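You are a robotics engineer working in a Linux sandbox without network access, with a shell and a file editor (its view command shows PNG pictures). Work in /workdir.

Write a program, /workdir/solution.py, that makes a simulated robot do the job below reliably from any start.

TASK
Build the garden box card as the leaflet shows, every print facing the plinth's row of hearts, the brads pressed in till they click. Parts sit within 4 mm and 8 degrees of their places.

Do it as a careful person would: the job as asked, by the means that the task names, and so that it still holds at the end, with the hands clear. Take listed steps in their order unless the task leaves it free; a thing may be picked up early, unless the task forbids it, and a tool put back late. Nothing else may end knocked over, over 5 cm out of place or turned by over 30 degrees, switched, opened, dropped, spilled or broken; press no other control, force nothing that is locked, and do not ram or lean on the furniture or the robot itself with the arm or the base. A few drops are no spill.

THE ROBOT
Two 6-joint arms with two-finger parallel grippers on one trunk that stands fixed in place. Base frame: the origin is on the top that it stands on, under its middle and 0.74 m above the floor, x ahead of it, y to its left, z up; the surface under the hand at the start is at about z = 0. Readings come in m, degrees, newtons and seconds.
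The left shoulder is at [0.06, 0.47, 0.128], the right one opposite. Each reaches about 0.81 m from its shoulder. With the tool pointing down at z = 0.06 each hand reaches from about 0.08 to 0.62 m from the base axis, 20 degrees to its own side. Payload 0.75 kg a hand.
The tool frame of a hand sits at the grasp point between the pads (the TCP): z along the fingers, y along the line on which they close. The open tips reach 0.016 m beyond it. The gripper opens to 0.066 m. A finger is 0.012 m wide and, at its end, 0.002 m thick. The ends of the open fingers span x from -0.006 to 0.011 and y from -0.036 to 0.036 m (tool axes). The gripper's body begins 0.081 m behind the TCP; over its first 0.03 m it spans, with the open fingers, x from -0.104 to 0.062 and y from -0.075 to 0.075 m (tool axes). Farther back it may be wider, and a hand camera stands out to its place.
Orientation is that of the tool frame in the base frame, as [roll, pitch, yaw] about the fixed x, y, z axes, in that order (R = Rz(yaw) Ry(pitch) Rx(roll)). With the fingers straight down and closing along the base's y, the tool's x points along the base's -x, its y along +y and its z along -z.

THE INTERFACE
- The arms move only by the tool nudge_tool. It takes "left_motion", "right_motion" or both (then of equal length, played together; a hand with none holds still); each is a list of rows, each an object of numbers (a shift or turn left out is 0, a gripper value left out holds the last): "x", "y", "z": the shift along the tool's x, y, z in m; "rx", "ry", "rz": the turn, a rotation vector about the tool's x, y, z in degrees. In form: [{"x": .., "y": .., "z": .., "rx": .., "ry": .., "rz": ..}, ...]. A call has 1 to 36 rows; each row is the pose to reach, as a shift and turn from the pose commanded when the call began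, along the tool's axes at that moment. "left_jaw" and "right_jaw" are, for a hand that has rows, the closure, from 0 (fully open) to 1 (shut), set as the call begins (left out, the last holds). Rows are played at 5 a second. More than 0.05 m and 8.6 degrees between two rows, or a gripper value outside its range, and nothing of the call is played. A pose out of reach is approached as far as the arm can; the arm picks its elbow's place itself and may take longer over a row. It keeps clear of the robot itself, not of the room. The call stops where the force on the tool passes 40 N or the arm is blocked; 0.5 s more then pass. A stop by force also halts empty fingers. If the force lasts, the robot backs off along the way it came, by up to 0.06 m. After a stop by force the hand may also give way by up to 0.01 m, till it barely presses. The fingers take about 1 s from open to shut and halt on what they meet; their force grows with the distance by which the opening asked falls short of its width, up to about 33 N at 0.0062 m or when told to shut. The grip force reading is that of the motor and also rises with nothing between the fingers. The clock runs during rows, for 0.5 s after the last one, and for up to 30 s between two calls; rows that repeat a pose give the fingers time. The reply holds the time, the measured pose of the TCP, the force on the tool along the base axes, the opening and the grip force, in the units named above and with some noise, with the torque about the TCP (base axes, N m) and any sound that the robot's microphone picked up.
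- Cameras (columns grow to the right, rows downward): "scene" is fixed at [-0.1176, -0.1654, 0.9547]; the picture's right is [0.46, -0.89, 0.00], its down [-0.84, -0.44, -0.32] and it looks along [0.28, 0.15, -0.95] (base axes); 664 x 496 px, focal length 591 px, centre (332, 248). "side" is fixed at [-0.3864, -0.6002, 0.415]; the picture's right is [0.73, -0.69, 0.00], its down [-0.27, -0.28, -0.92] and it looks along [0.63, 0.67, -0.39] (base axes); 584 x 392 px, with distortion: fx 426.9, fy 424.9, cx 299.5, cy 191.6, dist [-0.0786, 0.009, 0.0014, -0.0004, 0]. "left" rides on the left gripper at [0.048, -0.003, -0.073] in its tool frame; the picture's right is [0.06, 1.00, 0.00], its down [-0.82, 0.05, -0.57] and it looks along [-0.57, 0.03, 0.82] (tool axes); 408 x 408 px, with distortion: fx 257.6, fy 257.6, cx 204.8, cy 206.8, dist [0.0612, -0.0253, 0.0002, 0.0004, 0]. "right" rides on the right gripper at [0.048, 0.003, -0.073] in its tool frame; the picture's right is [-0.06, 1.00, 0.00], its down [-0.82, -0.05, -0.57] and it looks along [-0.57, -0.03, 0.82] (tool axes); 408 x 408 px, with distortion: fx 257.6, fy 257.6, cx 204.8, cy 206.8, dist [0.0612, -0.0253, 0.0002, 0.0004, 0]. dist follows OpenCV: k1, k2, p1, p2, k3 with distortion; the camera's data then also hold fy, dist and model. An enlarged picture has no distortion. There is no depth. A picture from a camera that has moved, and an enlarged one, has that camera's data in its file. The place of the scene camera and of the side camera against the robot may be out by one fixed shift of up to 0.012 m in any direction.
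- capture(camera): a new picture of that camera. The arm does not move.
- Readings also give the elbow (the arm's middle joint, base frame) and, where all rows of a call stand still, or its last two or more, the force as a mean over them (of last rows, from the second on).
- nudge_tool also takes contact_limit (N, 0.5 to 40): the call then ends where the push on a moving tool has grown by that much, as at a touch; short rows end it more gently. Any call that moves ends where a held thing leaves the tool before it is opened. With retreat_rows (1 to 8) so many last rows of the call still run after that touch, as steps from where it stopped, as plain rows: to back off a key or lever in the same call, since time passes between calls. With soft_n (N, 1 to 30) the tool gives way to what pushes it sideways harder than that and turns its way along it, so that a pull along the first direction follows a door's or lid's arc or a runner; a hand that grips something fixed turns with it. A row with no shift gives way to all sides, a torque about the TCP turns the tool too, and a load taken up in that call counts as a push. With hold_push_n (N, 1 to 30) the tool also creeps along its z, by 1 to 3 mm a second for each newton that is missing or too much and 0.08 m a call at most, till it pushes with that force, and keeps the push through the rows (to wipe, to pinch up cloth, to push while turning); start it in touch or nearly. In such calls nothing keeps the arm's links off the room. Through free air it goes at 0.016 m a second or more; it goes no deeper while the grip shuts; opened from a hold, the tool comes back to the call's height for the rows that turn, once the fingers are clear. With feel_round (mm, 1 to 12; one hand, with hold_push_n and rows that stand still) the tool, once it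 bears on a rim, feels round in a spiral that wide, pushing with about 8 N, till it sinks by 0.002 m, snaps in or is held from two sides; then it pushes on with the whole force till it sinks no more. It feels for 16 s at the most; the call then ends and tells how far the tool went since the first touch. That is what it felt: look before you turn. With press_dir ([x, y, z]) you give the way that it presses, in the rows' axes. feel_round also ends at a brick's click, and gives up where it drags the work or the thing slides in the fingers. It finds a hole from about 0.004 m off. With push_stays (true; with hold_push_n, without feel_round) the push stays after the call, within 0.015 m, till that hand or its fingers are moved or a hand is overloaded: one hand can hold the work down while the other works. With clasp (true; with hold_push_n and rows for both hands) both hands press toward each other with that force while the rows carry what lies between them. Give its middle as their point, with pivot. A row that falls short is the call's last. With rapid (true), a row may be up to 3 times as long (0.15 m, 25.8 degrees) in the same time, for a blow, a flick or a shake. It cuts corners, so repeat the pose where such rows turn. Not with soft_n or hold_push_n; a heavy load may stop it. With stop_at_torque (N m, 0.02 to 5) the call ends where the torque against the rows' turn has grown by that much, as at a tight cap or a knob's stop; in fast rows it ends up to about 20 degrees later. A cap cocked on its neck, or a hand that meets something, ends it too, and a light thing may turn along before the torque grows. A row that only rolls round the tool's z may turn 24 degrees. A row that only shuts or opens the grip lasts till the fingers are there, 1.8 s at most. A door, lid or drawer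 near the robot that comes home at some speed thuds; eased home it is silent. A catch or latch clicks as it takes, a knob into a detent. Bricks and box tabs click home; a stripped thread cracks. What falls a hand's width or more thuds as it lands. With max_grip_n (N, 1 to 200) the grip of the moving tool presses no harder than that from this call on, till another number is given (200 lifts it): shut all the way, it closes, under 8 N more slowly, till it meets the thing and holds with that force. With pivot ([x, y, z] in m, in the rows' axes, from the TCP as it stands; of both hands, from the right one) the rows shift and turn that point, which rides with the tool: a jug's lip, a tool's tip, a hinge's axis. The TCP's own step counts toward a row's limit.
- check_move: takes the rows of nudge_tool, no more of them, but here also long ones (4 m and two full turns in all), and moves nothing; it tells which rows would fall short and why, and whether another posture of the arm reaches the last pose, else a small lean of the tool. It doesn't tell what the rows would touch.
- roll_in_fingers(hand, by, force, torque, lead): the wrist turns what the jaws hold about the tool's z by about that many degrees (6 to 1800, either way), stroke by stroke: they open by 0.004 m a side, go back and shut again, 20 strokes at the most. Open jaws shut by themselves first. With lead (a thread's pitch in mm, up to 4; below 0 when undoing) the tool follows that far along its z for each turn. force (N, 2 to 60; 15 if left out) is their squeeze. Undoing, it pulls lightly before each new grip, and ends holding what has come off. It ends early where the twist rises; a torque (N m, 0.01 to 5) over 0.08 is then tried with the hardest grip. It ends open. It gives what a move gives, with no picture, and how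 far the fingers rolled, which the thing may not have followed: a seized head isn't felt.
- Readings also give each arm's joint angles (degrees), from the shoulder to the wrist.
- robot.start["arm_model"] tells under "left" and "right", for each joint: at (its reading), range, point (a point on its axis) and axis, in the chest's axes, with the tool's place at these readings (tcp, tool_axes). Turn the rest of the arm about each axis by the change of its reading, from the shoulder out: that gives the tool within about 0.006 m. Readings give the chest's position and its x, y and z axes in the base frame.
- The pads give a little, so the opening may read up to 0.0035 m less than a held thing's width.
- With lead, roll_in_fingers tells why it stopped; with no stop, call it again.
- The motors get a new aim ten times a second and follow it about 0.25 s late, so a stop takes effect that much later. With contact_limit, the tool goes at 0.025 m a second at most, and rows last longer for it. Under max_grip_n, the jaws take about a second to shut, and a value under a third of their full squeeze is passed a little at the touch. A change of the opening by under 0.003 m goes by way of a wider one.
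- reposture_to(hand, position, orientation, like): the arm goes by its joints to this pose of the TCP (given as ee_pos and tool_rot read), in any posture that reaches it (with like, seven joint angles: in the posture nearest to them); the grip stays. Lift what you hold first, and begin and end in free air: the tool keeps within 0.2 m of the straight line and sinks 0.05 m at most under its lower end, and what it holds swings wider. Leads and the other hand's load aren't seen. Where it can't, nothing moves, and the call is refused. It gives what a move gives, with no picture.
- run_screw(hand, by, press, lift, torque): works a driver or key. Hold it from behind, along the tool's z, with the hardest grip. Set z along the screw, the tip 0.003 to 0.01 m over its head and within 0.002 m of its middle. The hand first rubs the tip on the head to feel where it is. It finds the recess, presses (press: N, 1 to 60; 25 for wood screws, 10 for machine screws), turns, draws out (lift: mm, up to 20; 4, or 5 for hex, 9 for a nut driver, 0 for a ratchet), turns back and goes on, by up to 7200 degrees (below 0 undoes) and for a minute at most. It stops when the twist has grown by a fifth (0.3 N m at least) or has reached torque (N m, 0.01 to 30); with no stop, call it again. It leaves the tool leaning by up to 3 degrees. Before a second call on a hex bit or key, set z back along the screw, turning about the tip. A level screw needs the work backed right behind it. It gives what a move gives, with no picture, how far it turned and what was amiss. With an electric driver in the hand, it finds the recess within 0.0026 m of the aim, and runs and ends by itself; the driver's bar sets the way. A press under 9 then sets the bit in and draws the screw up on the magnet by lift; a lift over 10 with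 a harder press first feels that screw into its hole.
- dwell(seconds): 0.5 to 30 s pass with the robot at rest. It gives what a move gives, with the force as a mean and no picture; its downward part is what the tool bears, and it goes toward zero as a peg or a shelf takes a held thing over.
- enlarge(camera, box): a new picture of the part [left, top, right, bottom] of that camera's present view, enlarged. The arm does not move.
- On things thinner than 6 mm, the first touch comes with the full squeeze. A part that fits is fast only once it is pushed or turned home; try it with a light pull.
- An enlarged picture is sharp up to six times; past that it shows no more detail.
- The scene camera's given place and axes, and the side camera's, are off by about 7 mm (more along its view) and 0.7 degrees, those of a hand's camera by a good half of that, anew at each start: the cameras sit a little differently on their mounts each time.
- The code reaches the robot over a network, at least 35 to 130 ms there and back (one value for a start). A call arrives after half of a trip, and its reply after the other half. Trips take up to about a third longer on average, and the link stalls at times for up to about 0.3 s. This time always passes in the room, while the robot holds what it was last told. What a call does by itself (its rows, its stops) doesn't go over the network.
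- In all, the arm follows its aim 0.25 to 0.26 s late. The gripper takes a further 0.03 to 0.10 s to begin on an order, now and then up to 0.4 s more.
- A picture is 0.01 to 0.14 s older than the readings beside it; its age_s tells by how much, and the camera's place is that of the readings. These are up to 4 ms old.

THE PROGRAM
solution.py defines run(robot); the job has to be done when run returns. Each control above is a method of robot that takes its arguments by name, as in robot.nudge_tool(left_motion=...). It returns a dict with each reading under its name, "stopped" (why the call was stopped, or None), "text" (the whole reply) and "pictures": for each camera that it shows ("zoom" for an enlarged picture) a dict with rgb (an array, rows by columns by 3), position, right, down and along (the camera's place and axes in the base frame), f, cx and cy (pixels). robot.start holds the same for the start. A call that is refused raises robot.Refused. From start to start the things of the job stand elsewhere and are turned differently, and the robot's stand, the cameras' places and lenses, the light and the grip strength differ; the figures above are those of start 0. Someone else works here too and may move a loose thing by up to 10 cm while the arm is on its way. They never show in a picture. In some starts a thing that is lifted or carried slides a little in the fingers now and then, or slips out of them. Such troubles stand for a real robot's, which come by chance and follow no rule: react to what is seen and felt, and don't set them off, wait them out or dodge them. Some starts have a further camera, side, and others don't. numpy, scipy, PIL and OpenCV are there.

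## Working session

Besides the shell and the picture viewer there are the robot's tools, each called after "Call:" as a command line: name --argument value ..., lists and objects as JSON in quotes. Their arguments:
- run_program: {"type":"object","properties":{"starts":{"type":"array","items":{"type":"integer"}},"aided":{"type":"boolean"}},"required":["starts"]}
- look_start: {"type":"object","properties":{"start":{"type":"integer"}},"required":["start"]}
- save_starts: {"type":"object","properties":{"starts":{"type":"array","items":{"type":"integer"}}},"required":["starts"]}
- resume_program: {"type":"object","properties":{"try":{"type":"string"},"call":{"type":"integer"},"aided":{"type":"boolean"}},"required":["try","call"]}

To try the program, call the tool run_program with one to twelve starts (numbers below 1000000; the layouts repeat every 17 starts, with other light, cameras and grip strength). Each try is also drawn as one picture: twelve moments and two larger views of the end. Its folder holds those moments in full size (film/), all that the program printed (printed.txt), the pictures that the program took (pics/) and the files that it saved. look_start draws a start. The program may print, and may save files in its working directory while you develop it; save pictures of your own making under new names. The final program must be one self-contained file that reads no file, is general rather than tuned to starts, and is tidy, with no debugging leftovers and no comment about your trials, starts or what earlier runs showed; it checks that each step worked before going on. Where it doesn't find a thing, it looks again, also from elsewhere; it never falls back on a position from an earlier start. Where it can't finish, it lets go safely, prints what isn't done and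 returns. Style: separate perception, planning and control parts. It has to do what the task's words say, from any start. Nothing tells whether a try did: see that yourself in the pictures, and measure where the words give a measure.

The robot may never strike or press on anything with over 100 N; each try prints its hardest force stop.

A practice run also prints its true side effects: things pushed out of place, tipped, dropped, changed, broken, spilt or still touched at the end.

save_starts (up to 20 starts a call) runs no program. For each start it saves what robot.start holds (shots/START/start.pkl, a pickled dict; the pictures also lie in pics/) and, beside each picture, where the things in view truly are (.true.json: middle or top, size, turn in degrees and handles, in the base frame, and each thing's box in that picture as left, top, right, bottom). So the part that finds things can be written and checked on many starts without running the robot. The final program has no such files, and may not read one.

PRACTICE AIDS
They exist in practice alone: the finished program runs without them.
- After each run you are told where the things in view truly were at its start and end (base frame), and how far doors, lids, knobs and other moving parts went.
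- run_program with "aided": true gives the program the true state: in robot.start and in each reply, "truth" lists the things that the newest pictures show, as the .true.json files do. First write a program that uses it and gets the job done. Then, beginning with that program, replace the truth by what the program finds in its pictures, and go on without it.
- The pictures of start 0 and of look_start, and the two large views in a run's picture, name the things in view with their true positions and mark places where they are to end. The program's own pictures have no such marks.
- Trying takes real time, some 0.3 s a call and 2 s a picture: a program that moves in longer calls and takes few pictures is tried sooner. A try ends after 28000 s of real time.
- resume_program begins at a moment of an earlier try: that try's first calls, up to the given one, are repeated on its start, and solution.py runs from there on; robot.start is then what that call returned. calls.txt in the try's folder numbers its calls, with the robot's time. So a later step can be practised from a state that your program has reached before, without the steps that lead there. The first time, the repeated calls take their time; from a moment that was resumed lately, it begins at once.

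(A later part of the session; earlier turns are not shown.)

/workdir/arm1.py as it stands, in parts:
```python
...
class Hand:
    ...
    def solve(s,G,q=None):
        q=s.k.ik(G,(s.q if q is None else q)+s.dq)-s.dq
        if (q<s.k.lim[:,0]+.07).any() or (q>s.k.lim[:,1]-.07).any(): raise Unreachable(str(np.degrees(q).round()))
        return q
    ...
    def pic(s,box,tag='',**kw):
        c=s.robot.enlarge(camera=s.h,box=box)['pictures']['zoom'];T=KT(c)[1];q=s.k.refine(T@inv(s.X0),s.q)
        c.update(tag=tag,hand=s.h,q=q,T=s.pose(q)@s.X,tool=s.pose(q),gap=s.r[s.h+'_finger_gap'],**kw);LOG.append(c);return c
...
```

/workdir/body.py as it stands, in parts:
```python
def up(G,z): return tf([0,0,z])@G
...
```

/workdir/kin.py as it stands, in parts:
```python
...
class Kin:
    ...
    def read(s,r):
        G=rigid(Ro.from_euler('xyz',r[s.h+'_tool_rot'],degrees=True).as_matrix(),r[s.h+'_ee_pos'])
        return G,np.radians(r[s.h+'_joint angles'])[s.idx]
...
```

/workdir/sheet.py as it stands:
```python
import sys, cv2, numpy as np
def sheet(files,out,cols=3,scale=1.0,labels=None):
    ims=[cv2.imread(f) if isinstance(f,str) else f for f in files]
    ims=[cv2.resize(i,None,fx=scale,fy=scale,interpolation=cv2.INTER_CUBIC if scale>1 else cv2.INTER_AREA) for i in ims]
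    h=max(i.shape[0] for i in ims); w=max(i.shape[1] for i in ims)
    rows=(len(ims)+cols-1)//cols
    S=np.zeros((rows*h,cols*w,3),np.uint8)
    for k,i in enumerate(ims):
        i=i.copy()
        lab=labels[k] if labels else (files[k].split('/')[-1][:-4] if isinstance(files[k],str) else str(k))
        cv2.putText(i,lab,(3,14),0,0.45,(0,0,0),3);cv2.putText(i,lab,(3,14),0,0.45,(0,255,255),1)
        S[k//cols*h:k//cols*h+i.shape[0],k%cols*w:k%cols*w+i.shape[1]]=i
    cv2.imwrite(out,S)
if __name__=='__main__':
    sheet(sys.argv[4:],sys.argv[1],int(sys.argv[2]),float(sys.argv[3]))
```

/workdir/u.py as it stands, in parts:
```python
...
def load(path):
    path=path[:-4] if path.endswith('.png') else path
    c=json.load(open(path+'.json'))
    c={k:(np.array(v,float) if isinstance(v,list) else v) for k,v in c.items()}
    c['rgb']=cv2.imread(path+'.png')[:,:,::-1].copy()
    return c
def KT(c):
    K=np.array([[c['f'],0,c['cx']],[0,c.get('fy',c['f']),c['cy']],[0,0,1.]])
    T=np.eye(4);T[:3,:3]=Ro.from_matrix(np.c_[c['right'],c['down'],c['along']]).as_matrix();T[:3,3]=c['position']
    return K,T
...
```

View /workdir/v/a.png

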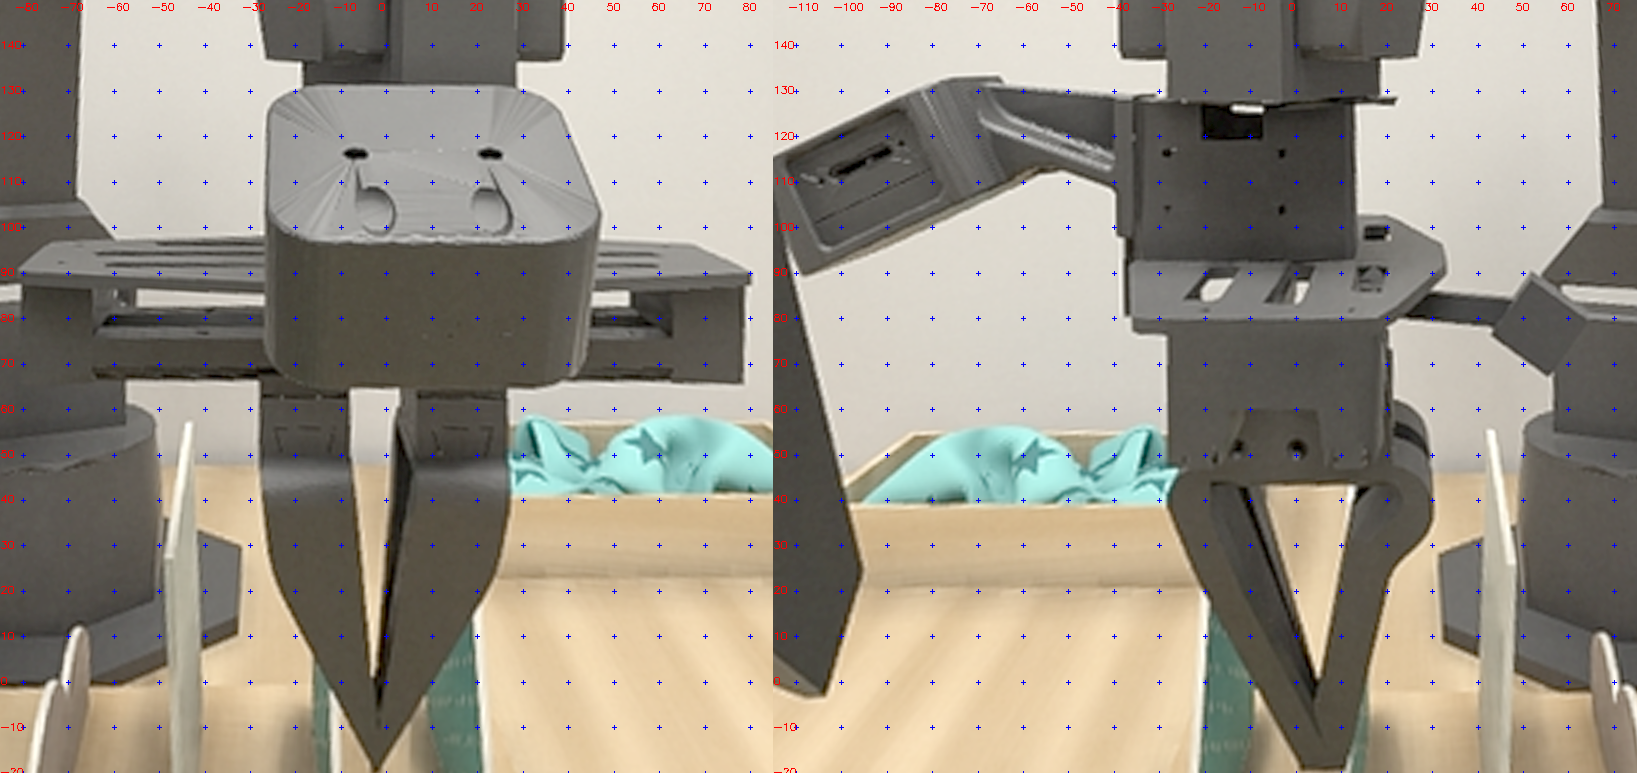

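View /workdir/v/b.png

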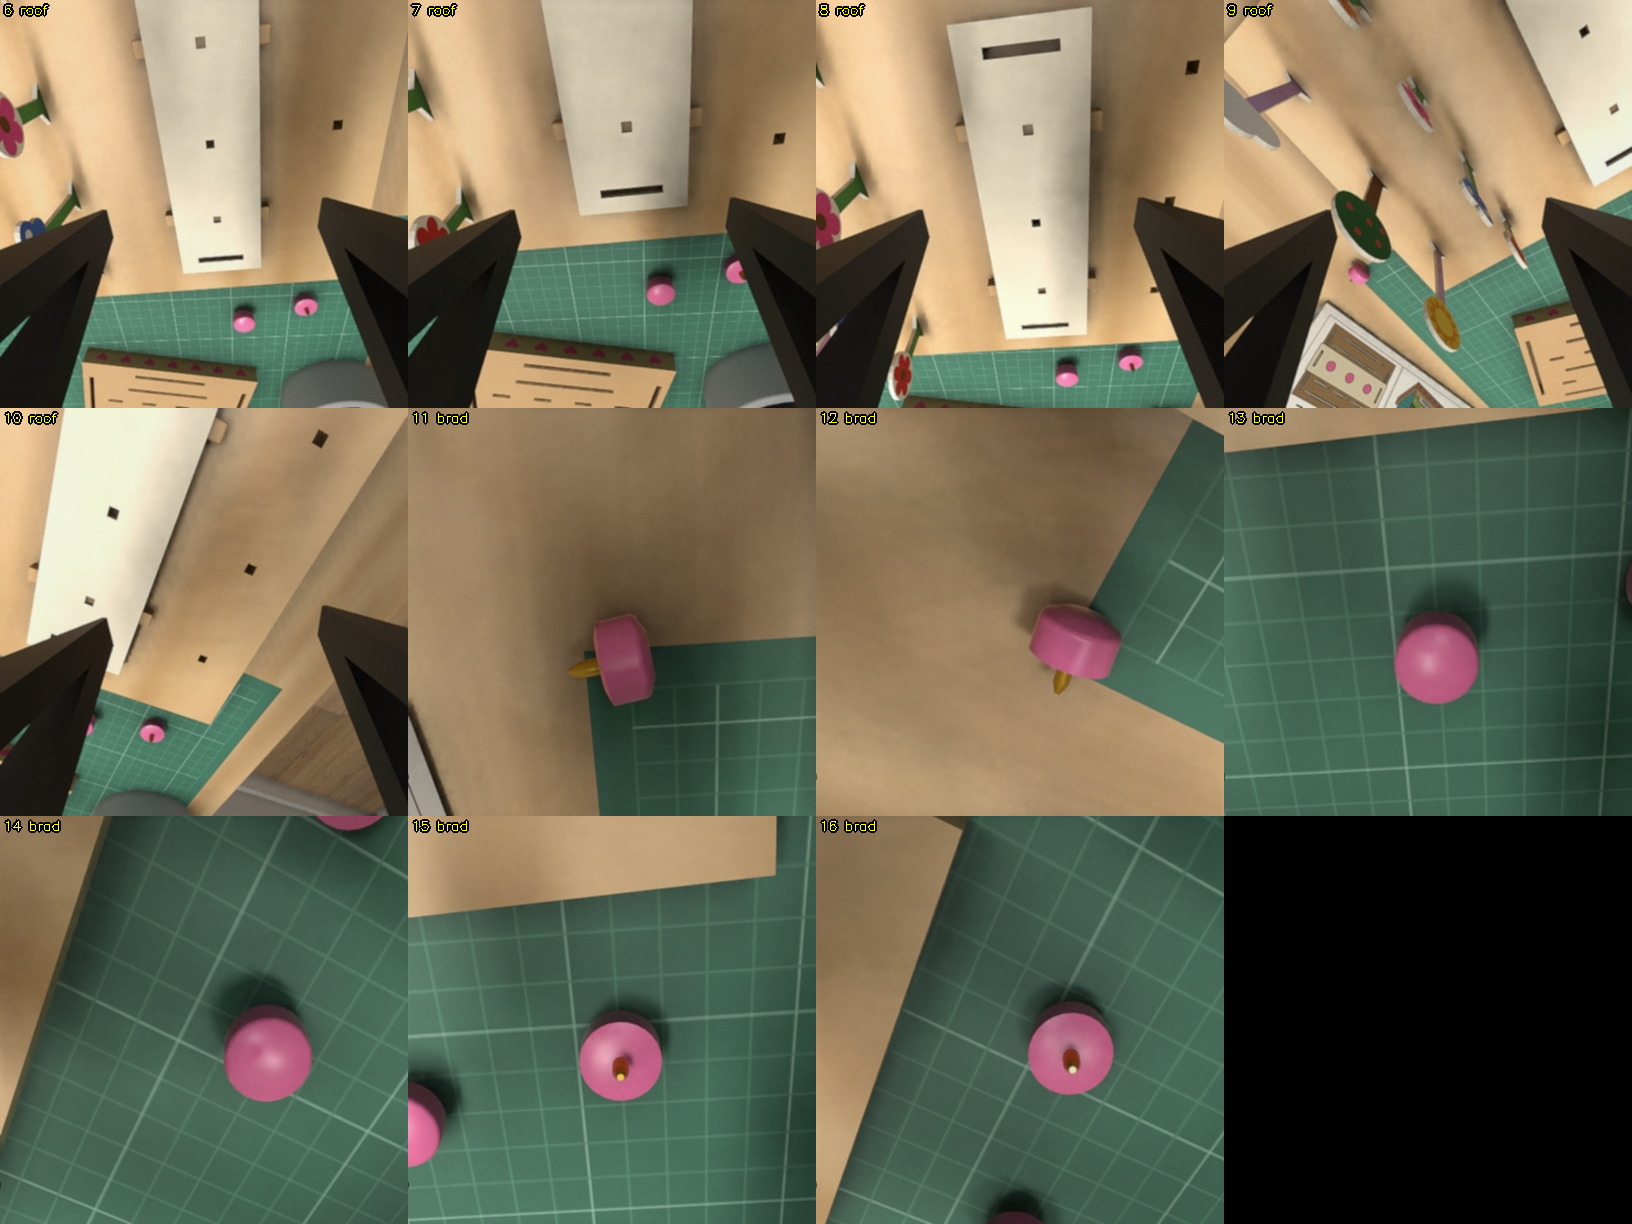

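View /workdir/v/c.png

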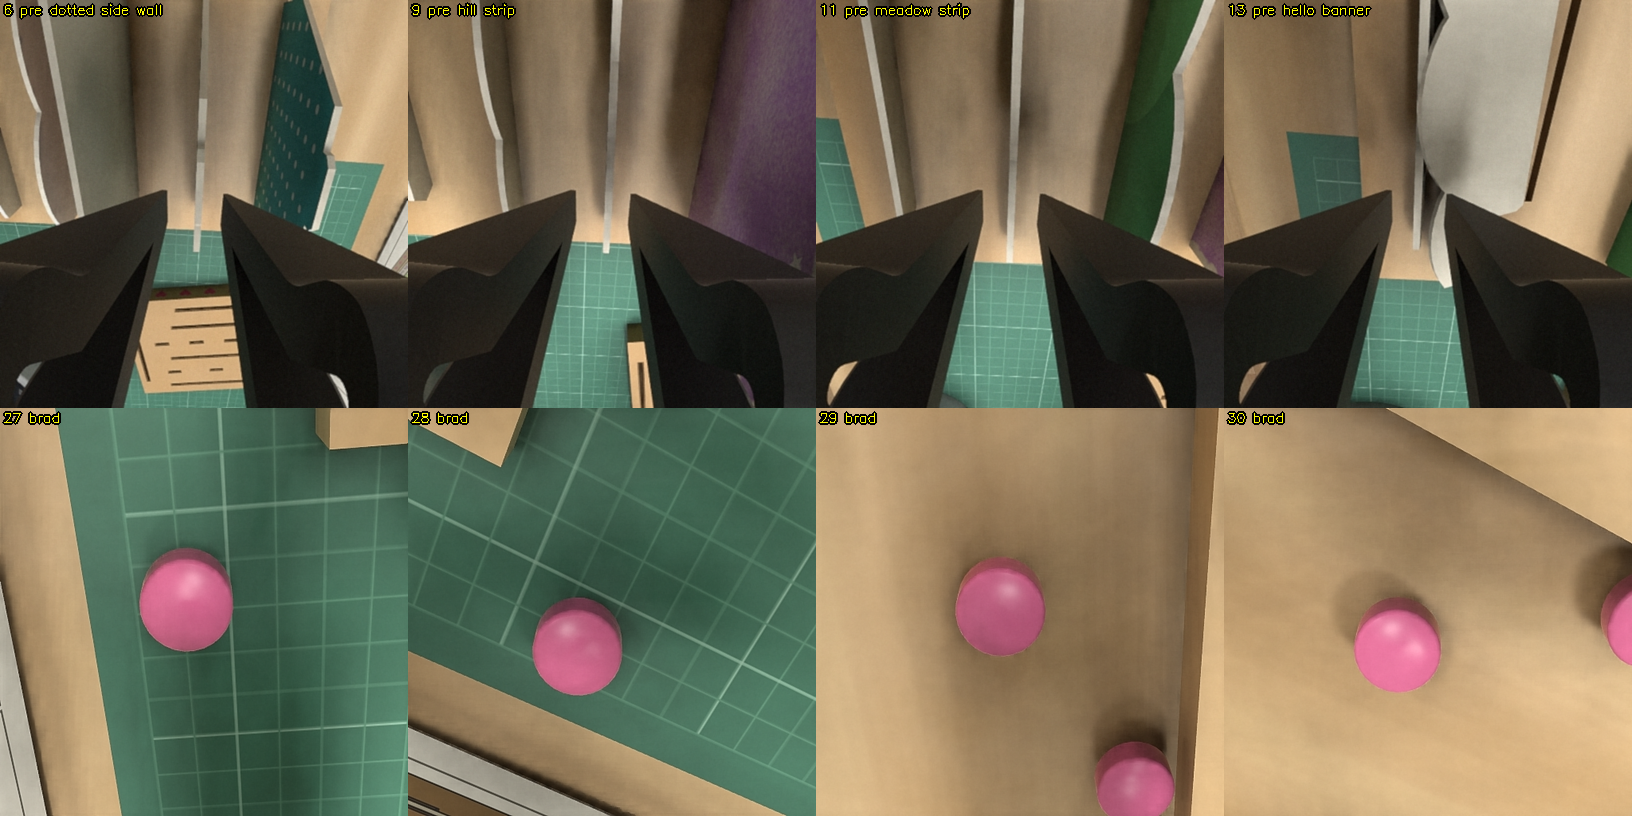

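```bash
mkdir -p /workdir/src && cd /workdir/src && cat > a_geometry.py <<'E'
"""Builds the garden box card with two arms.

One hand carries a part while the other one watches it with its camera. Every picture is matched
against edge models of the things, which keeps one joint estimate of their poses and of the arms'
errors. The file has five parts: geometry, models, perception, planning and control, and the job.
Lengths are in metres and angles in radians, unless a name or a comment says otherwise.
"""
import itertools

import cv2
import numpy as np
from scipy.ndimage import gaussian_filter1d
from scipy.spatial.transform import Rotation

# ======================================================================================
# Geometry
# ======================================================================================

MM = 1e-3
DEG = np.pi / 180
UP = np.array([0.0, 0.0, 1.0])
inv = np.linalg.inv
norm = np.linalg.norm


class Trouble(Exception):
    """A step cannot be done."""


class Unreachable(Trouble):
    """No allowed posture of the arm gives a pose."""


def unit(vectors):
    return vectors / np.maximum(norm(vectors, axis=-1, keepdims=True), 1e-12)


def rotation(vector):
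    return cv2.Rodrigues(np.asarray(vector, float))[0]


def rotation_vector(matrix):
    return Rotation.from_matrix(matrix).as_rotvec()


def rigid(turn=np.eye(3), place=(0, 0, 0)):
    pose = np.eye(4)
    pose[:3, :3], pose[:3, 3] = turn, place
    return pose


def shift(x=0.0, y=0.0, z=0.0):
    return rigid(place=(x, y, z))


def turn(x=0.0, y=0.0, z=0.0):
    return rigid(rotation((x, y, z)))


def flat(x, y, z, yaw):
    return rigid(rotation((0, 0, yaw)), (x, y, z))


def twist_pose(twist):
    return rigid(rotation(twist[3:]), twist[:3])


def pose_twist(pose):
    return np.r_[pose[:3, 3], rotation_vector(pose[:3, :3])]


def apply(pose, points):
    return np.asarray(points, float) @ pose[:3, :3].T + pose[:3, 3]


def raised(pose, height):
    return shift(z=height) @ pose


def at_height(pose, height):
    return raised(pose, height - pose[2, 3])


def heading(pose):
    return np.arctan2(pose[1, 0], pose[0, 0])


def wrap(angle):
    return (angle + np.pi) % (2 * np.pi) - np.pi


def angle_about(axis, a, b):
    return np.arctan2(axis @ np.cross(a, b), a @ b - (a @ axis) * (b @ axis))


def between(a, b, part):
    """The pose that lies the given part of the way from a to b."""
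    swing = rotation(rotation_vector(a[:3, :3].T @ b[:3, :3]) * part)
    return rigid(a[:3, :3] @ swing, a[:3, 3] + (b[:3, 3] - a[:3, 3]) * part)


E
cat > b_models.py <<'E'
# ======================================================================================
# Models of the things (sizes in millimetres)
# ======================================================================================

BOARD_TOP = 18 * MM      # height of the plinth and of both racks
TAB_DEPTH = 14 * MM
MAX_GAP = 66 * MM        # of the fingers
TIP = 18 * MM            # how far the shut fingertips reach beyond the grasp point


def rectangle(x, y, width, height):
    return np.array([(-1, -1), (1, -1), (1, 1), (-1, 1)]) * (width / 2, height / 2) + (x, y)


def oval(x, y, a, b=None, start=0, end=360):
    angles = np.linspace(start, end, max(9, int(a * abs(end - start) / 120))) * DEG
    return np.c_[x + a * np.cos(angles), y + (b or a) * np.sin(angles)]


def mirrored(right_half):
    half = np.array(right_half, float)
    return np.r_[half, half[::-1] * (-1, 1)]


def along_outline(outline, spacing):
    """Evenly spread points on a closed counter-clockwise outline, with their outward normals."""
    corners = np.r_[outline, outline[:1]]
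    sides = np.diff(corners, axis=0)
    lengths = norm(sides, axis=1)
    ends = np.r_[0, np.cumsum(lengths)]
    count = max(4, int(round(ends[-1] / spacing)))
    spots = (np.arange(count) + 0.5) * ends[-1] / count
    side = np.searchsorted(ends, spots) - 1
    tangents = unit(sides[side])
    return corners[side] + tangents * (spots - ends[side])[:, None], tangents[:, ::-1] * (1, -1)


class Shape:
    """The edges that a thing shows, and the flat outline in its x-y plane that hides other things.

    An edge point has the direction across the edge, the normals of the two faces that meet there,
    and a flag that tells whether the picture is darker in that direction.
    """

    def __init__(self, outline=None):
        self.outline = None if outline is None else np.array(outline, float) * MM
        self.rows = np.zeros((0, 13))

    def add(self, points, across, face, side, dark=False):
        columns = [np.broadcast_to(v, np.shape(points)) for v in (np.multiply(points, MM), across, face, side)]
        self.rows = np.r_[self.rows, np.c_[np.hstack(columns), np.full(len(points), dark)]]
        return self

    def add_rim(self, outline, z, facing=1, spacing=3.0, hole=False, face_slope=0.0, side_slope=0.0):
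        points, normals = along_outline(outline, spacing)
        across = np.c_[normals, np.zeros(len(points))] * (-1 if hole else 1)
        return self.add(np.c_[points, np.full(len(points), z)], across, UP * facing + face_slope * across,
                        across + side_slope * UP * facing, hole)

    def add_print(self, outline, z, facing=1, spacing=3.0):
        points, normals = along_outline(outline, spacing)
        return self.add(np.c_[points, np.full(len(points), z)], np.c_[normals, np.zeros(len(points))],
                        UP * facing, UP * facing)


class Card(Shape):
    """A card, 2 mm thick. Its origin is the middle of the line above its tab; z leaves the print."""

    def __init__(self, tab, body):
        half = tab / 2
        foot = [(-half, 0), (-half, -11), (2 - half, -14), (half - 2, -14), (half, -11), (half, 0)]
        outline = np.r_[foot, body]
        super().__init__(outline)
        self.tab = tab
        spacing = 2.0 if tab < 20 else 3.5
        for facing in (1, -1):
            self.add_rim(outline, facing, facing, spacing)


def stalk(stem, head):
    """A cut-out: flared foot, stem and head. The head's right half is given from the stem up."""
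    return Card(12, mirrored(np.r_[[(10, 0), (stem, 6)], head]))


def round_head(stem, height, radius):
    return stalk(stem, oval(0, height, radius, start=-np.degrees(np.arccos(stem / radius)), end=88))


def wall_card():
    card = Card(92, mirrored([(58, 0), (58, 40), (28, 108), (14, 108), (14, 112.5), (11, 116)]))
    for row, column, facing in itertools.product(range(0, 16, 3), range(-3, 4), (1, -1)):
        x, y = column * 12, 8 + row * 6
        if (row + column) % 2 == 0 and abs(x) < 54 - max(0, y - 40) * 0.44:
            card.add_print(oval(x, y, 1.7, start=-22.5, end=337.5), facing, facing, 2.7)
    return card


CARDS = {
    "sky": Card(100, mirrored([(66, 0), (66, 104)])),
    "tree": round_head(5, 66, 21),
    "cloud": stalk(3.5, np.r_[[(3.5, 66.3)], oval(10, 74.5, 8, start=-90, end=80), oval(0, 78, 11, start=28, end=88)]),
    "sun": round_head(3.5, 80, 17),
    "hill": Card(88, np.r_[[(66, 0)], oval(31, 0, 46, 50, 40.5, 139.5), oval(-30, 0, 44, 40, 54, 145), [(-66, 0)]]),
    "pink flower": round_head(3.5, 42.5, 13.5),
    "orange flower": round_head(3.5, 48.5, 13.5),
    "butterfly": stalk(3.5, np.r_[oval(5.5, 50.5, 5.5, start=-110, end=30), oval(7.5, 59.5, 7.5, start=-50, end=165)]),
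    "red flower": round_head(3.5, 38.5, 13.5),
    "meadow": Card(76, mirrored(np.r_[[(66, 0)], oval(44, -16, 42, start=58.5, end=119),
                                      oval(0, -7, 36, start=49.5, end=88)])),
    "banner": Card(64, mirrored([(52, 0), (56, 9), (52, 18)])),
    "right wall": wall_card(),
    "left wall": wall_card(),
}


def seat(x, y, yaw=0, height=0):
    """The pose of an upright card on a board."""
    return flat(x * MM, y * MM, height * MM, yaw * DEG) @ turn(x=90 * DEG)


# The leaflet's steps in their order. The hearts are on the plinth's -y side.
PLINTH_SEATS = {
    "sky": seat(0, 55),
    "tree": seat(-44, 33), "cloud": seat(0, 33), "sun": seat(44, 33),
    "hill": seat(0, 11),
    "pink flower": seat(-51, -11), "orange flower": seat(-17, -11),
    "butterfly": seat(17, -11), "red flower": seat(51, -11),
    "meadow": seat(0, -33),
    "banner": seat(0, -55),
    "right wall": seat(74, 0, 90), "left wall": seat(-74, 0, -90),
}
RACK_SEATS = {
    "left": {"banner": seat(0, -105, 0, 2), "meadow": seat(0, -63, 0, 2), "hill": seat(0, -21, 0, 2),
             "sky": seat(0, 21, 0, 2), "right wall": seat(0, 63, 0, 2), "left wall": seat(0, 105, 0, 2)},
    "right": {"red flower": seat(-78, 50, 0, 2), "butterfly": seat(-26, 50, 0, 2),
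              "pink flower": seat(26, 50, 0, 2), "orange flower": seat(78, 50, 0, 2),
              "sun": seat(-70, 104, 0, 2), "tree": seat(0, 104, 0, 2), "cloud": seat(70, 104, 0, 2)},
}
ROOF_ON_RACK = shift(0, -36 * MM, 13 * MM)
ROOF_ON_WALLS = shift(z=111 * MM)
BRAD_HOLES = (-45 * MM, 0.0, 45 * MM)


def slot_outline(name, pose, margin):
    """The outline of a card's slot on its board, the given margin wider than the tab all round."""
    box = rectangle(0, 0, CARDS[name].tab + 2 * margin, 2 + 2 * margin)
    return box @ rotation((0, 0, heading(pose)))[:2, :2].T + pose[:2, 3] / MM


def board(width, depth):
    outline = rectangle(0, 0, width, depth)
    return Shape(outline).add_rim(outline, 0, spacing=5)


def plinth_shape(taken=()):
    shape = board(164, 136)
    for name, pose in PLINTH_SEATS.items():
        if name not in taken:
            shape.add_rim(slot_outline(name, pose, 1.3), 0, hole=True, side_slope=0.7)
            shape.add_rim(slot_outline(name, pose, 0.3), -1.5, hole=True, face_slope=1.5, spacing=4)
    return shape


def rack_shape(side, taken):
    shape = board(160, 256) if side == "left" else board(216, 264)
    for name, pose in RACK_SEATS[side].items():
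        if name not in taken:
            shape.add_rim(slot_outline(name, pose, 0.5), 0, hole=True)
    if side == "right":
        for x in (-60, 0, 60):
            shape.add_rim(rectangle(x, -105, 5, 5), 0, hole=True, spacing=2.5)
    return shape


def roof_shape():
    shape = board(168, 52)
    for x in (-74, 74):
        shape.add_rim(rectangle(x, 0, 4, 29.4), 0, hole=True, spacing=2.5)
    for x in BRAD_HOLES:
        shape.add_rim(rectangle(x / MM, 0, 4.4, 4.4), 0, hole=True, spacing=2.2)
    return shape


def finger_corners(gap, sign, back):
    """The corners of one finger's cross-section, `back` mm behind its tip, in the tool frame."""
    inner, outer = gap / MM / 2 + 0.09 * back, gap / MM / 2 + min(0.5 + 0.53 * back, 27)
    near, far = 10.5 + 0.3 * min(back, 62), -0.44 * min(back, 62)
    return np.array([(x, sign * y, TIP / MM - back)
                     for x, y in ((near, outer), (near, inner), (far, inner), (far, outer))])


def block(xs, ys, zs):
    return np.array(list(itertools.product(xs, ys, zs)), float)


def hand_hulls(gap):
    """Convex pieces of a hand in its tool frame: two fingers, rail, camera, bracket and wrist."""
    fingers = [np.vstack([finger_corners(gap, sign, back) for back in (0, 50, 62, 86)]) for sign in (1, -1)]
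    bracket = np.array([(x, y, z) for x, z in ((-30, -108), (-30, -130), (-75, -133), (-110, -112), (-100, -84))
                        for y in (-24, 24)], float)
    pieces = fingers + [block((-30, 24), (-77, 77), (-67, -92)), block((22, 64), (-10, 10), (-68, -90)), bracket,
                        block((-36, 24), (-32, 32), (-92, -200))]
    return [piece * MM for piece in pieces]


E
cat > c_perception.py <<'E'
# ======================================================================================
# Perception
# ======================================================================================


def spread(mm, degrees):
    """Standard deviations of a pose along and about its own axes."""
    return np.r_[np.broadcast_to(mm, 3) * MM, np.broadcast_to(degrees, 3) * DEG]


class Belief:
    """The joint covariance of everything that is estimated; each frame owns six of its rows."""

    def __init__(self):
        self.frames = []
        self.covariance = np.zeros((0, 0))

    def enrol(self, frame, sigma):
        start = len(self.covariance)
        frame.rows = slice(start, start + 6)
        self.frames.append(frame)
        self.covariance = np.pad(self.covariance, (0, 6))
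        self.loosen(frame, sigma)

    def loosen(self, frame, sigma):
        self.covariance[frame.rows, frame.rows] += np.diag(np.square(sigma))

    def forget(self, frame, sigma, keep=0.0):
        self.covariance[frame.rows] *= keep
        self.covariance[:, frame.rows] *= keep
        self.loosen(frame, sigma * np.sqrt(1 - keep ** 2))

    def root(self):
        values, vectors = np.linalg.eigh(self.covariance)
        return (vectors * np.sqrt(np.maximum(values, 0)))[:, values > 1e-13]

    def snapshot(self):
        return self.covariance.copy(), [frame.value.copy() for frame in self.frames]

    def restore(self, snapshot):
        self.covariance = snapshot[0].copy()
        for frame, value in zip(self.frames, snapshot[1]):
            frame.value = value.copy()

    def correct(self, change):
        for frame in self.frames:
            frame.correct(change[frame.rows])


class Frame:
    """A rigid thing whose pose in its parent (or in the base frame) is estimated."""

    def __init__(self, belief, name, parent, pose, sigma, shape=None):
        self.belief, self.name, self.parent, self.value, self.shape = belief, name, parent, pose, shape
        belief.enrol(self, sigma)

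    def attach(self, parent, pose, sigma):
        self.parent, self.value = parent, pose
        self.belief.forget(self, sigma)

    def correct(self, change):
        if change.any():
            self.value = self.value @ twist_pose(change)

    def pose(self):
        return self.parent.pose() @ self.value if self.parent else self.value

    def sensitivity(self):
        """How the frame moves in the base frame (a twist about its origin) with each estimate."""
        result = self.parent.sensitivity() if self.parent else np.zeros((6, len(self.belief.covariance)))
        pose = self.pose()
        axes = pose[:3, :3]
        result[:, self.rows] = np.block([[axes, np.cross(pose[:3, 3], axes.T).T], [np.zeros((3, 3)), axes]])
        return result


class Joints:
    """The end of an arm's chain; what is estimated is the error of each joint reading."""

    def __init__(self, belief, kinematics):
        self.belief, self.kinematics = belief, kinematics
        self.value = np.zeros(6)
        self.reading = None
        belief.enrol(self, np.array([1.8, 1.2, 1.2, 3.0, 2.0, 3.0]) * DEG)

    def correct(self, change):
        self.value = self.value + change

    def pose(self):
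        return self.kinematics.forward(self.reading + self.value)[0]

    def sensitivity(self):
        _, axes, points = self.kinematics.forward(self.reading + self.value)
        result = np.zeros((6, len(self.belief.covariance)))
        result[:, self.rows] = np.c_[np.cross(points, axes), axes].T
        return result


class Picture:
    """An undistorted picture with the frame of the camera that took it."""

    LEVELS = (1.5, 3, 6)     # how many pixels an edge may be off in the maps of each level

    def __init__(self, data, camera):
        self.rgb, self.camera = data["rgb"], camera
        self.focal, self.centre = data["f"], np.array([data["cx"], data["cy"]]) - 0.5
        self.size = np.array(self.rgb.shape[1::-1])
        self.log = np.log(cv2.GaussianBlur(self.rgb.astype(np.float32), (0, 0), 0.8) + 14)
        self.maps = None

    def project(self, points, pose=None):
        local = apply(inv(self.camera.pose() if pose is None else pose), points)
        return local[..., :2] / np.maximum(local[..., 2:], 1e-3) * self.focal + self.centre

    def rays(self, pixels):
        directions = np.c_[(np.atleast_2d(pixels) - self.centre) / self.focal, np.ones(len(np.atleast_2d(pixels)))]
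        return unit(directions @ self.camera.pose()[:3, :3].T)

    def on_level(self, pixels, height):
        eye, rays = self.camera.pose()[:3, 3], self.rays(pixels)
        return eye + rays * ((height - eye[2]) / np.minimum(rays[:, 2], -1e-3))[:, None]

    def edge_maps(self):
        """Per level, at half size: 16 maps of edges by the direction in which they darken, 8 of any."""
        if self.maps is None:
            gx, gy = (cv2.Sobel(self.log, -1, i, 1 - i, scale=1 / 8) for i in (1, 0))
            maps = [None] * 24
            for k in range(8):
                c, s = np.cos(k * np.pi / 8), np.sin(k * np.pi / 8)
                across = c * gx + s * gy
                strength = np.maximum(norm(across, axis=2) - 1.5 * norm(c * gy - s * gx, axis=2) - 0.006, 0)
                strength = (strength / (strength + 0.04)).astype(np.float32)
                darkens = across.sum(2) < 0
                maps[k], maps[k + 8], maps[k + 16] = strength * darkens, strength * ~darkens, strength
            maps = [cv2.GaussianBlur(m, (0, 0), 0.8) for m in maps]
            self.maps = []
            for reach in self.LEVELS:
                disc = cv2.getStructuringElement(cv2.MORPH_ELLIPSE, (2 * int(reach) + 1,) * 2)
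                level = np.array([cv2.GaussianBlur(cv2.dilate(m, disc), (0, 0), reach / 2)[::2, ::2] for m in maps])
                level[:, [0, -1]] = level[:, :, [0, -1]] = 0.1
                self.maps.append(level)
        return self.maps

    def edges_across(self, pixels, normals, dark, reach):
        """Offsets and strengths of the colour steps on a short line across each expected edge."""
        offsets = np.arange(-reach, reach + 0.1, 0.5)
        line = pixels[:, None] + offsets[:, None] * normals[:, None]
        sideways = (normals[:, ::-1] * (1, -1))[:, None]
        profile = sum(cv2.remap(self.log, (line + k * sideways).astype(np.float32), None, cv2.INTER_LINEAR,
                                borderMode=cv2.BORDER_REPLICATE) for k in (-1.5, -0.5, 0.5, 1.5)) / 4
        slope = gaussian_filter1d(profile, 1.0, axis=1, order=1, mode="nearest") * 2
        strength = norm(slope, axis=2) * ~(dark[:, None] & (slope.sum(2) > 0))
        before, here, after = strength[:, :-2], strength[:, 1:-1], strength[:, 2:]
        peak = (here > before) & (here >= after) & (here > 0.018)
        places = offsets[1:-1] + 0.25 * (after - before) / np.maximum(2 * here - before - after, 1e-6) * peak
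        return places, peak * here / (here + 0.04)


class Edges:
    """The edge points of some things that a picture should show, and how they move in it."""

    def __init__(self, picture, things, screens, hulls, border=3):
        camera, camera_motion = picture.camera.pose(), picture.camera.sensitivity()
        eye = camera[:3, 3]
        parts = []
        for index, thing in enumerate(things):
            pose, rows = thing.pose(), thing.shape.rows
            points = apply(pose, rows[:, :3])
            across, face, side = (rows[:, k:k + 3] @ pose[:3, :3].T for k in (3, 6, 9))
            sight = unit(eye - points)
            tangents = np.cross(across, pose[:3, 2])
            pixels = picture.project(points, camera)
            seen = (np.maximum((face * sight).sum(1), (side * sight).sum(1)) > 0.02) \
                & (abs((tangents * sight).sum(1)) < 0.97) & (-sight @ camera[:3, 2] > 0.2) \
                & ((pixels > border) & (pixels < picture.size - 1 - border)).all(1)
            for screen, screen_pose in screens:
                seen[seen] = ~self.behind(screen, screen_pose, eye, points[seen], screen is thing)
            for mask, distance in hulls:
                column, row = np.clip(pixels, 0, picture.size - 1).astype(int).T
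                seen &= ~(mask[row, column] & (norm(eye - points, axis=1) > distance))
            points, pixels = points[seen], pixels[seen]
            normals = unit(picture.project(points + 1e-4 * tangents[seen], camera) - pixels)[:, ::-1] * (1, -1)
            outward = picture.project(points + 1e-4 * across[seen], camera) - pixels
            normals[(normals * outward).sum(1) < 0] *= -1
            depth = (points - eye) @ camera[:3, 2]
            slopes = (picture.focal * camera[:3, :2].T - (pixels - picture.centre)[..., None] * camera[:3, 2]) \
                / depth[:, None, None]
            motion = np.concatenate([slopes, np.cross(points[:, None], slopes)], 2) \
                @ (thing.sensitivity() - camera_motion)
            parts.append((pixels, normals, rows[seen, 12] > 0, motion, np.full(len(points), index)))
        self.pixels, self.normals, self.dark, self.motion, self.owner = (np.concatenate(p) for p in zip(*parts))

    @staticmethod
    def behind(screen, pose, eye, points, own):
        """Which points the flat outline of `screen` hides from the eye."""
        into = inv(pose)
        eye, points = apply(into, eye), apply(into, points)
        crossing = eye[2] * points[:, 2] < 0
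        spots = eye[:2] + (points[:, :2] - eye[:2]) * (eye[2] / (eye[2] - points[:, 2] + 1e-12))[:, None]
        outline = screen.shape.outline
        near = crossing & ((spots > outline.min(0) - 2 * MM) & (spots < outline.max(0) + 2 * MM)).all(1)
        near &= abs(points[:, 2]) > 2 * MM if own else abs(points[:, 2]) > 0.3 * MM
        contour = (outline / MM).astype(np.float32)
        near[near] = [cv2.pointPolygonTest(contour, (x, y), True) > -1.5 for x, y in spots[near] / MM]
        return near


class Matcher:
    """Updates the belief by laying the edge models of things on a picture."""

    def __init__(self, belief):
        self.belief = belief
        self.random = np.random.default_rng(0)

    def surroundings(self, picture, hands):
        screens = [(f, f.pose()) for f in self.belief.frames
                   if getattr(f, "shape", None) and f.shape.outline is not None]
        camera = picture.camera.pose()
        hulls = []
        for tool, gap in hands:
            for piece in hand_hulls(gap)[:2 if picture.camera.parent is tool else None]:
                corners = apply(tool.pose(), piece)
                corners = corners[(corners - camera[:3, 3]) @ camera[:3, 2] > 0.01]
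                if len(corners) > 2:
                    mask = np.zeros(picture.size[::-1], np.uint8)
                    hull = cv2.convexHull(picture.project(corners, camera).astype(np.int32))
                    cv2.polylines(cv2.fillConvexPoly(mask, hull, 1), [hull], True, 1, 8)
                    hulls.append((mask > 0, norm(corners - camera[:3, 3], axis=1).min()))
        return screens, hulls

    def scan(self, picture, edges, root, effort=1.0):
        """Tries many likely states and returns the one that puts most edges on edges, with its score."""
        pick = self.random.permutation(len(edges.pixels))[:220]
        motion = edges.motion[pick] @ root
        _, sizes, modes = np.linalg.svd(motion.reshape(-1, root.shape[1]), full_matrices=False)
        sizes = sizes[:7] / np.sqrt(len(pick))
        modes = modes[:max(1, (sizes > 0.7).sum())]
        sizes = sizes[:len(modes)]
        motion = (motion @ modes.T / 2).astype(np.float32)
        pixels = (edges.pixels[pick] / 2 + 0.5).astype(np.float32)
        bins = np.round(np.arctan2(*edges.normals[pick].T[::-1]) * 8 / np.pi).astype(int) % 16
        bins = np.where(edges.dark[pick], bins, 16 + bins % 8)

        def scores(states, level):
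            maps = picture.edge_maps()[level]
            totals = []
            for chunk in np.array_split(states.astype(np.float32), len(states) // 2000 + 1):
                u, v = (np.clip(pixels[:, k] + chunk @ motion[:, k].T, 0, maps.shape[2 - k] - 1).astype(np.int32)
                        for k in (0, 1))
                totals.append(maps[bins, v, u].mean(1))
            return np.concatenate(totals) - 0.006 * np.square(states).sum(1)

        count = int(effort * np.clip(12 * np.prod(np.maximum(sizes / 5, 1)), 600, 24000))
        states = self.random.normal(size=(count, len(modes))) * 1.25
        states[0] = 0
        for level, keep, step in ((2, 60, 5), (2, 40, 3), (1, 25, 2), (1, 12, 1.5), (0, 6, 1), (0, 3, 0.6)):
            best = states[np.argsort(-scores(states, level))[:keep]]
            jitter = self.random.normal(size=(keep, int(effort * 900 / keep), len(modes))) * np.minimum(step / sizes, 0.5)
            states = np.r_[best, (best[:, None] + jitter).reshape(-1, len(modes))]
        final = scores(states, 0)
        return modes.T @ states[final.argmax()], final.max()

    def match(self, picture, things, hands):
        """Fits the things; returns for each the number of points in view and the share that matched."""
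        belief = self.belief
        start, root = belief.snapshot(), belief.root()
        state = np.zeros(root.shape[1])
        screens, hulls = self.surroundings(picture, hands)
        for window in (None, None, 2.5, 1.5, 1.2):
            edges = Edges(picture, things, screens, hulls)
            if len(edges.pixels) < 12:
                belief.restore(start)
                return [(0, 0.0)] * len(things)
            if window is None:
                reach = 0.25 if state.any() else 1.0
                state = state + reach * self.scan(picture, edges, root * reach)[0]
            else:
                places, strengths = picture.edges_across(edges.pixels, edges.normals, edges.dark, 7)
                motion = (edges.normals[..., None] * edges.motion).sum(1) @ root
                base, each = motion @ state, np.arange(len(motion))
                for _ in range(5):
                    errors = places - (motion @ state - base)[:, None]
                    fitness = strengths * np.exp(-0.5 * np.square(errors / window))
                    choice = fitness.argmax(1)
                    weights = fitness[each, choice] / 1.2 ** 2
                    information = np.eye(len(state)) + motion.T @ (motion * weights[:, None])
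                    state = np.linalg.solve(information, motion.T @ (weights * (places[each, choice] + base)))
            belief.restore(start)
            belief.correct(root @ state)
            screens, hulls = self.surroundings(picture, hands)
        belief.covariance = root @ np.linalg.solve(information, root.T)
        hit = ((abs(errors) < 1.3) & (strengths > 0.4)).any(1)
        return [(int(own.sum()), float(hit[own].mean()) if own.any() else 0.0)
                for own in (edges.owner == index for index in range(len(things)))]

    def sweep(self, picture, board, things, hands, yaws):
        """Rates turned copies of a board's pose; returns the best poses, the best one first."""
        start, root = self.belief.snapshot(), self.belief.root()
        rated = []
        for yaw in yaws:
            board.value = board.value @ turn(z=yaw)
            edges = Edges(picture, things, *self.surroundings(picture, hands))
            if len(edges.pixels) >= 40:
                state, score = self.scan(picture, edges, root, 0.4)
                self.belief.correct(root @ state)
                rated.append((score, board.value))
            self.belief.restore(start)
        return [pose for _, pose in sorted(rated, key=lambda item: -item[0])]


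E
cat > e_kin.py <<'E'
# ======================================================================================
# Planning
# ======================================================================================


class Kinematics:
    """One arm: base turn, shoulder, elbow and a wrist of three joints."""

    MOVING = [0, 1, 3, 4, 5, 6]      # of the seven joints in the readings

    def __init__(self, start, side):
        model = start["arm_model"][side]
        chest = np.array(start["chest position"]) * UP
        self.home = np.radians(model["at"])[self.MOVING]
        self.limits = np.radians(model["range"])[self.MOVING]
        self.points = np.array(model["point"])[self.MOVING] + chest
        self.axes = unit(np.array(model["axis"])[self.MOVING])
        self.tool = rigid(Rotation.from_matrix(np.transpose(model["tool_axes"])).as_matrix(), model["tcp"] + chest)

    def forward(self, angles):
        """The tool's pose, and the direction of each joint's axis with a point on it."""
        pose, axes, points = np.eye(4), np.empty((6, 3)), np.empty((6, 3))
        for k, (axis, point, angle) in enumerate(zip(self.axes, self.points, angles - self.home)):
            axes[k], points[k] = pose[:3, :3] @ axis, pose[:3, :3] @ point + pose[:3, 3]
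            swing = rotation(axis * angle)
            pose = pose @ rigid(swing, point - swing @ point)
        return pose @ self.tool, axes, points

    def refine(self, goal, angles, trust=1e-3):
        """One least-squares step toward the goal; `trust` weighs staying at the given angles."""
        pose, axes, points = self.forward(angles)
        slopes = np.c_[8 * np.cross(axes, pose[:3, 3] - points), axes].T
        error = np.r_[8 * (goal[:3, 3] - pose[:3, 3]), rotation_vector(goal[:3, :3] @ pose[:3, :3].T)]
        return angles + np.linalg.solve(slopes.T @ slopes + trust ** 2 * np.eye(6), slopes.T @ error)

    def inverse(self, goal, near):
        """Joint angles for a tool pose, elbow up and with the wrist flipped as in `near`."""
        axes, (shoulder, elbow, wrist) = self.axes, self.points[[1, 2, 4]]
        motion = goal @ inv(self.tool)
        target, upper, fore = apply(motion, wrist) - shoulder, elbow - shoulder, wrist - elbow
        cosine = (target @ target - upper @ upper - fore @ fore) / (2 * norm(upper) * norm(fore))
        if abs(cosine) > 0.97:
            raise Unreachable("out of reach")
        change = np.zeros(6)
        change[0] = angle_about(axes[0], wrist - shoulder, target)
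        change[2] = np.arccos(cosine) - angle_about(axes[2], upper, fore)
        swing = rotation(axes[0] * change[0])
        change[1] = angle_about(axes[1], upper + rotation(axes[2] * change[2]) @ fore, swing.T @ target)
        rest = (swing @ rotation(axes[1] * (change[1] + change[2]))).T @ motion[:3, :3]
        pointing, options = rest @ axes[5], []
        for flip in (1, -1):
            change[4] = flip * np.arccos(np.clip(axes[3] @ pointing, -1, 1)) - angle_about(axes[4], axes[3], axes[5])
            pitch = rotation(axes[4] * change[4])
            change[3] = angle_about(axes[3], pitch @ axes[5], pointing)
            change[5] = angle_about(axes[5], axes[4], (rotation(axes[3] * change[3]) @ pitch).T @ rest @ axes[4])
            options.append(wrap(self.home + change))
        return self.refine(goal, min(options, key=lambda angles: abs(angles[3] - near[3])))


E
cd .. && cat > off.py <<'E'
import pickle,time,sys
src=''.join(open(f'src/{n}.py').read() for n in('a_geometry','b_models','c_perception','e_kin'));exec(compile(src,'src','exec'))
from sheet import sheet
def overlay(M,pic,things,hands,scale=2,gamma=.7):
    e=Edges(pic,things,*M.surroundings(pic,hands));im=cv2.resize(((pic.rgb[...,::-1]/255.)**gamma*255).astype(np.uint8),None,fx=scale,fy=scale,interpolation=cv2.INTER_CUBIC)
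    if len(e.pixels)==0: return im
    pl,st=pic.edges_across(e.pixels,e.normals,e.dark,7);hit=((abs(pl)<1.3)&(st>.4)).any(1)
    for p,h in zip(e.pixels,hit): cv2.circle(im,tuple(np.round(((p+.5)*scale-.5)*8).astype(int).tolist()),7,(0,255,0) if h else (0,0,255),-1,cv2.LINE_AA,3)
    return im
E
cat > t11.py <<'E'
exec(open('off.py').read())
from u import KT
run=sys.argv[1];D=pickle.load(open(f'runs/{run}/log.pkl','rb'));log=D['log']
ims=[]
for c in log:
    if c['tag'].startswith('show'):
        n=[k for k in CARDS if k.split()[-1 if 'wall' in k else 0] in c['tag']][0]
        B=Belief();M=Matcher(B);cam=Frame(B,'cam',None,c['T'],spread(.5,.2));tool=Frame(B,'tool',None,c['holder'],spread(0,0))
        f=Frame(B,n,None,c['part']@seat(0,0,0,2),spread((3,3,1),(.6,.6,2)),CARDS[n]);p=Picture(c,cam);t=time.time();P0=f.pose()
        r=M.match(p,[f],[(tool,.002)]);d=pose_twist(inv(P0)@f.pose());print(n,r,(d[:3]/MM).round(1),(d[3:]/DEG).round(1),round(time.time()-t,2))
        F=f.pose();uv=p.project(apply(F,np.c_[f.shape.outline,np.zeros(len(f.shape.outline))]));a=np.clip(uv.min(0)-10,0,408).astype(int)*3;b=np.clip(uv.max(0)+10,0,408).astype(int)*3
        ims.append(overlay(M,p,[f],[(tool,.002)],3)[a[1]:b[1],a[0]:b[0]][::-1,::-1].copy())
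sheet([i for i in ims if i.shape[1]<500] if '010' in run else ims[1:],'v/a.png' if '010' in run else 'v/b.png',7 if '010' in run else 2,1 if '010' in run else .8)
E
python3 t11.py 010_start2; python3 t11.py 011_start9
```

```text
sky [(160, 0.93125)] [-3.1  2.5  0.3] [ 0.3  0.5 -0.6] 0.51
tree [(168, 0.9642857142857143)] [ 1.   1.4 -1.2] [-0.9  0.3  0.1] 0.36
cloud [(179, 0.9497206703910615)] [ 1.6  1.8 -0.8] [-0.1 -0.1  0.1] 0.48
sun [(184, 1.0)] [-0.1  1.2 -0.9] [-0.8  0.  -0.8] 0.41
hill [(147, 0.3673469387755102)] [ 3.2 -6.2  0.1] [0.  0.3 4. ] 0.53
pink flower [(114, 0.9736842105263158)] [ 0.3  0.9 -0.5] [ 0.3 -0.1  0.6] 0.31
orange flower [(122, 0.9098360655737705)] [ 0.1  1.9 -0.5] [ 0.1 -0.  -0.3] 0.28
butterfly [(137, 0.9562043795620438)] [ 0.2  1.3 -0.8] [-0.1 -0.1 -0.3] 0.47
red flower [(110, 0.9)] [-0.4  1.4 -0.3] [ 0.1 -0.  -0.2] 0.57
meadow [(91, 0.32967032967032966)] [-4.1 -0.5  0.3] [-0.1 -0.1  2.1] 0.39
right wall [(227, 0.9955947136563876)] [-1.1 -2.7 -0.2] [-0.2 -0.1  0. ] 0.29
right wall [(239, 0.9790794979079498)] [ 0.4 -2.8  0. ] [0.  0.1 0.2] 0.29
hill [(131, 0.9618320610687023)] [-1.9 -2.2  0.5] [ 0.   0.3 -0.2] 0.3
meadow [(125, 0.936)] [-2.3 -2.7  0.4] [-0.3  0.2 -0.2] 0.29
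banner [(99, 0.8888888888888888)] [-1.3 -2.6  0.6] [-0.2 -0.  -0. ] 0.37
```

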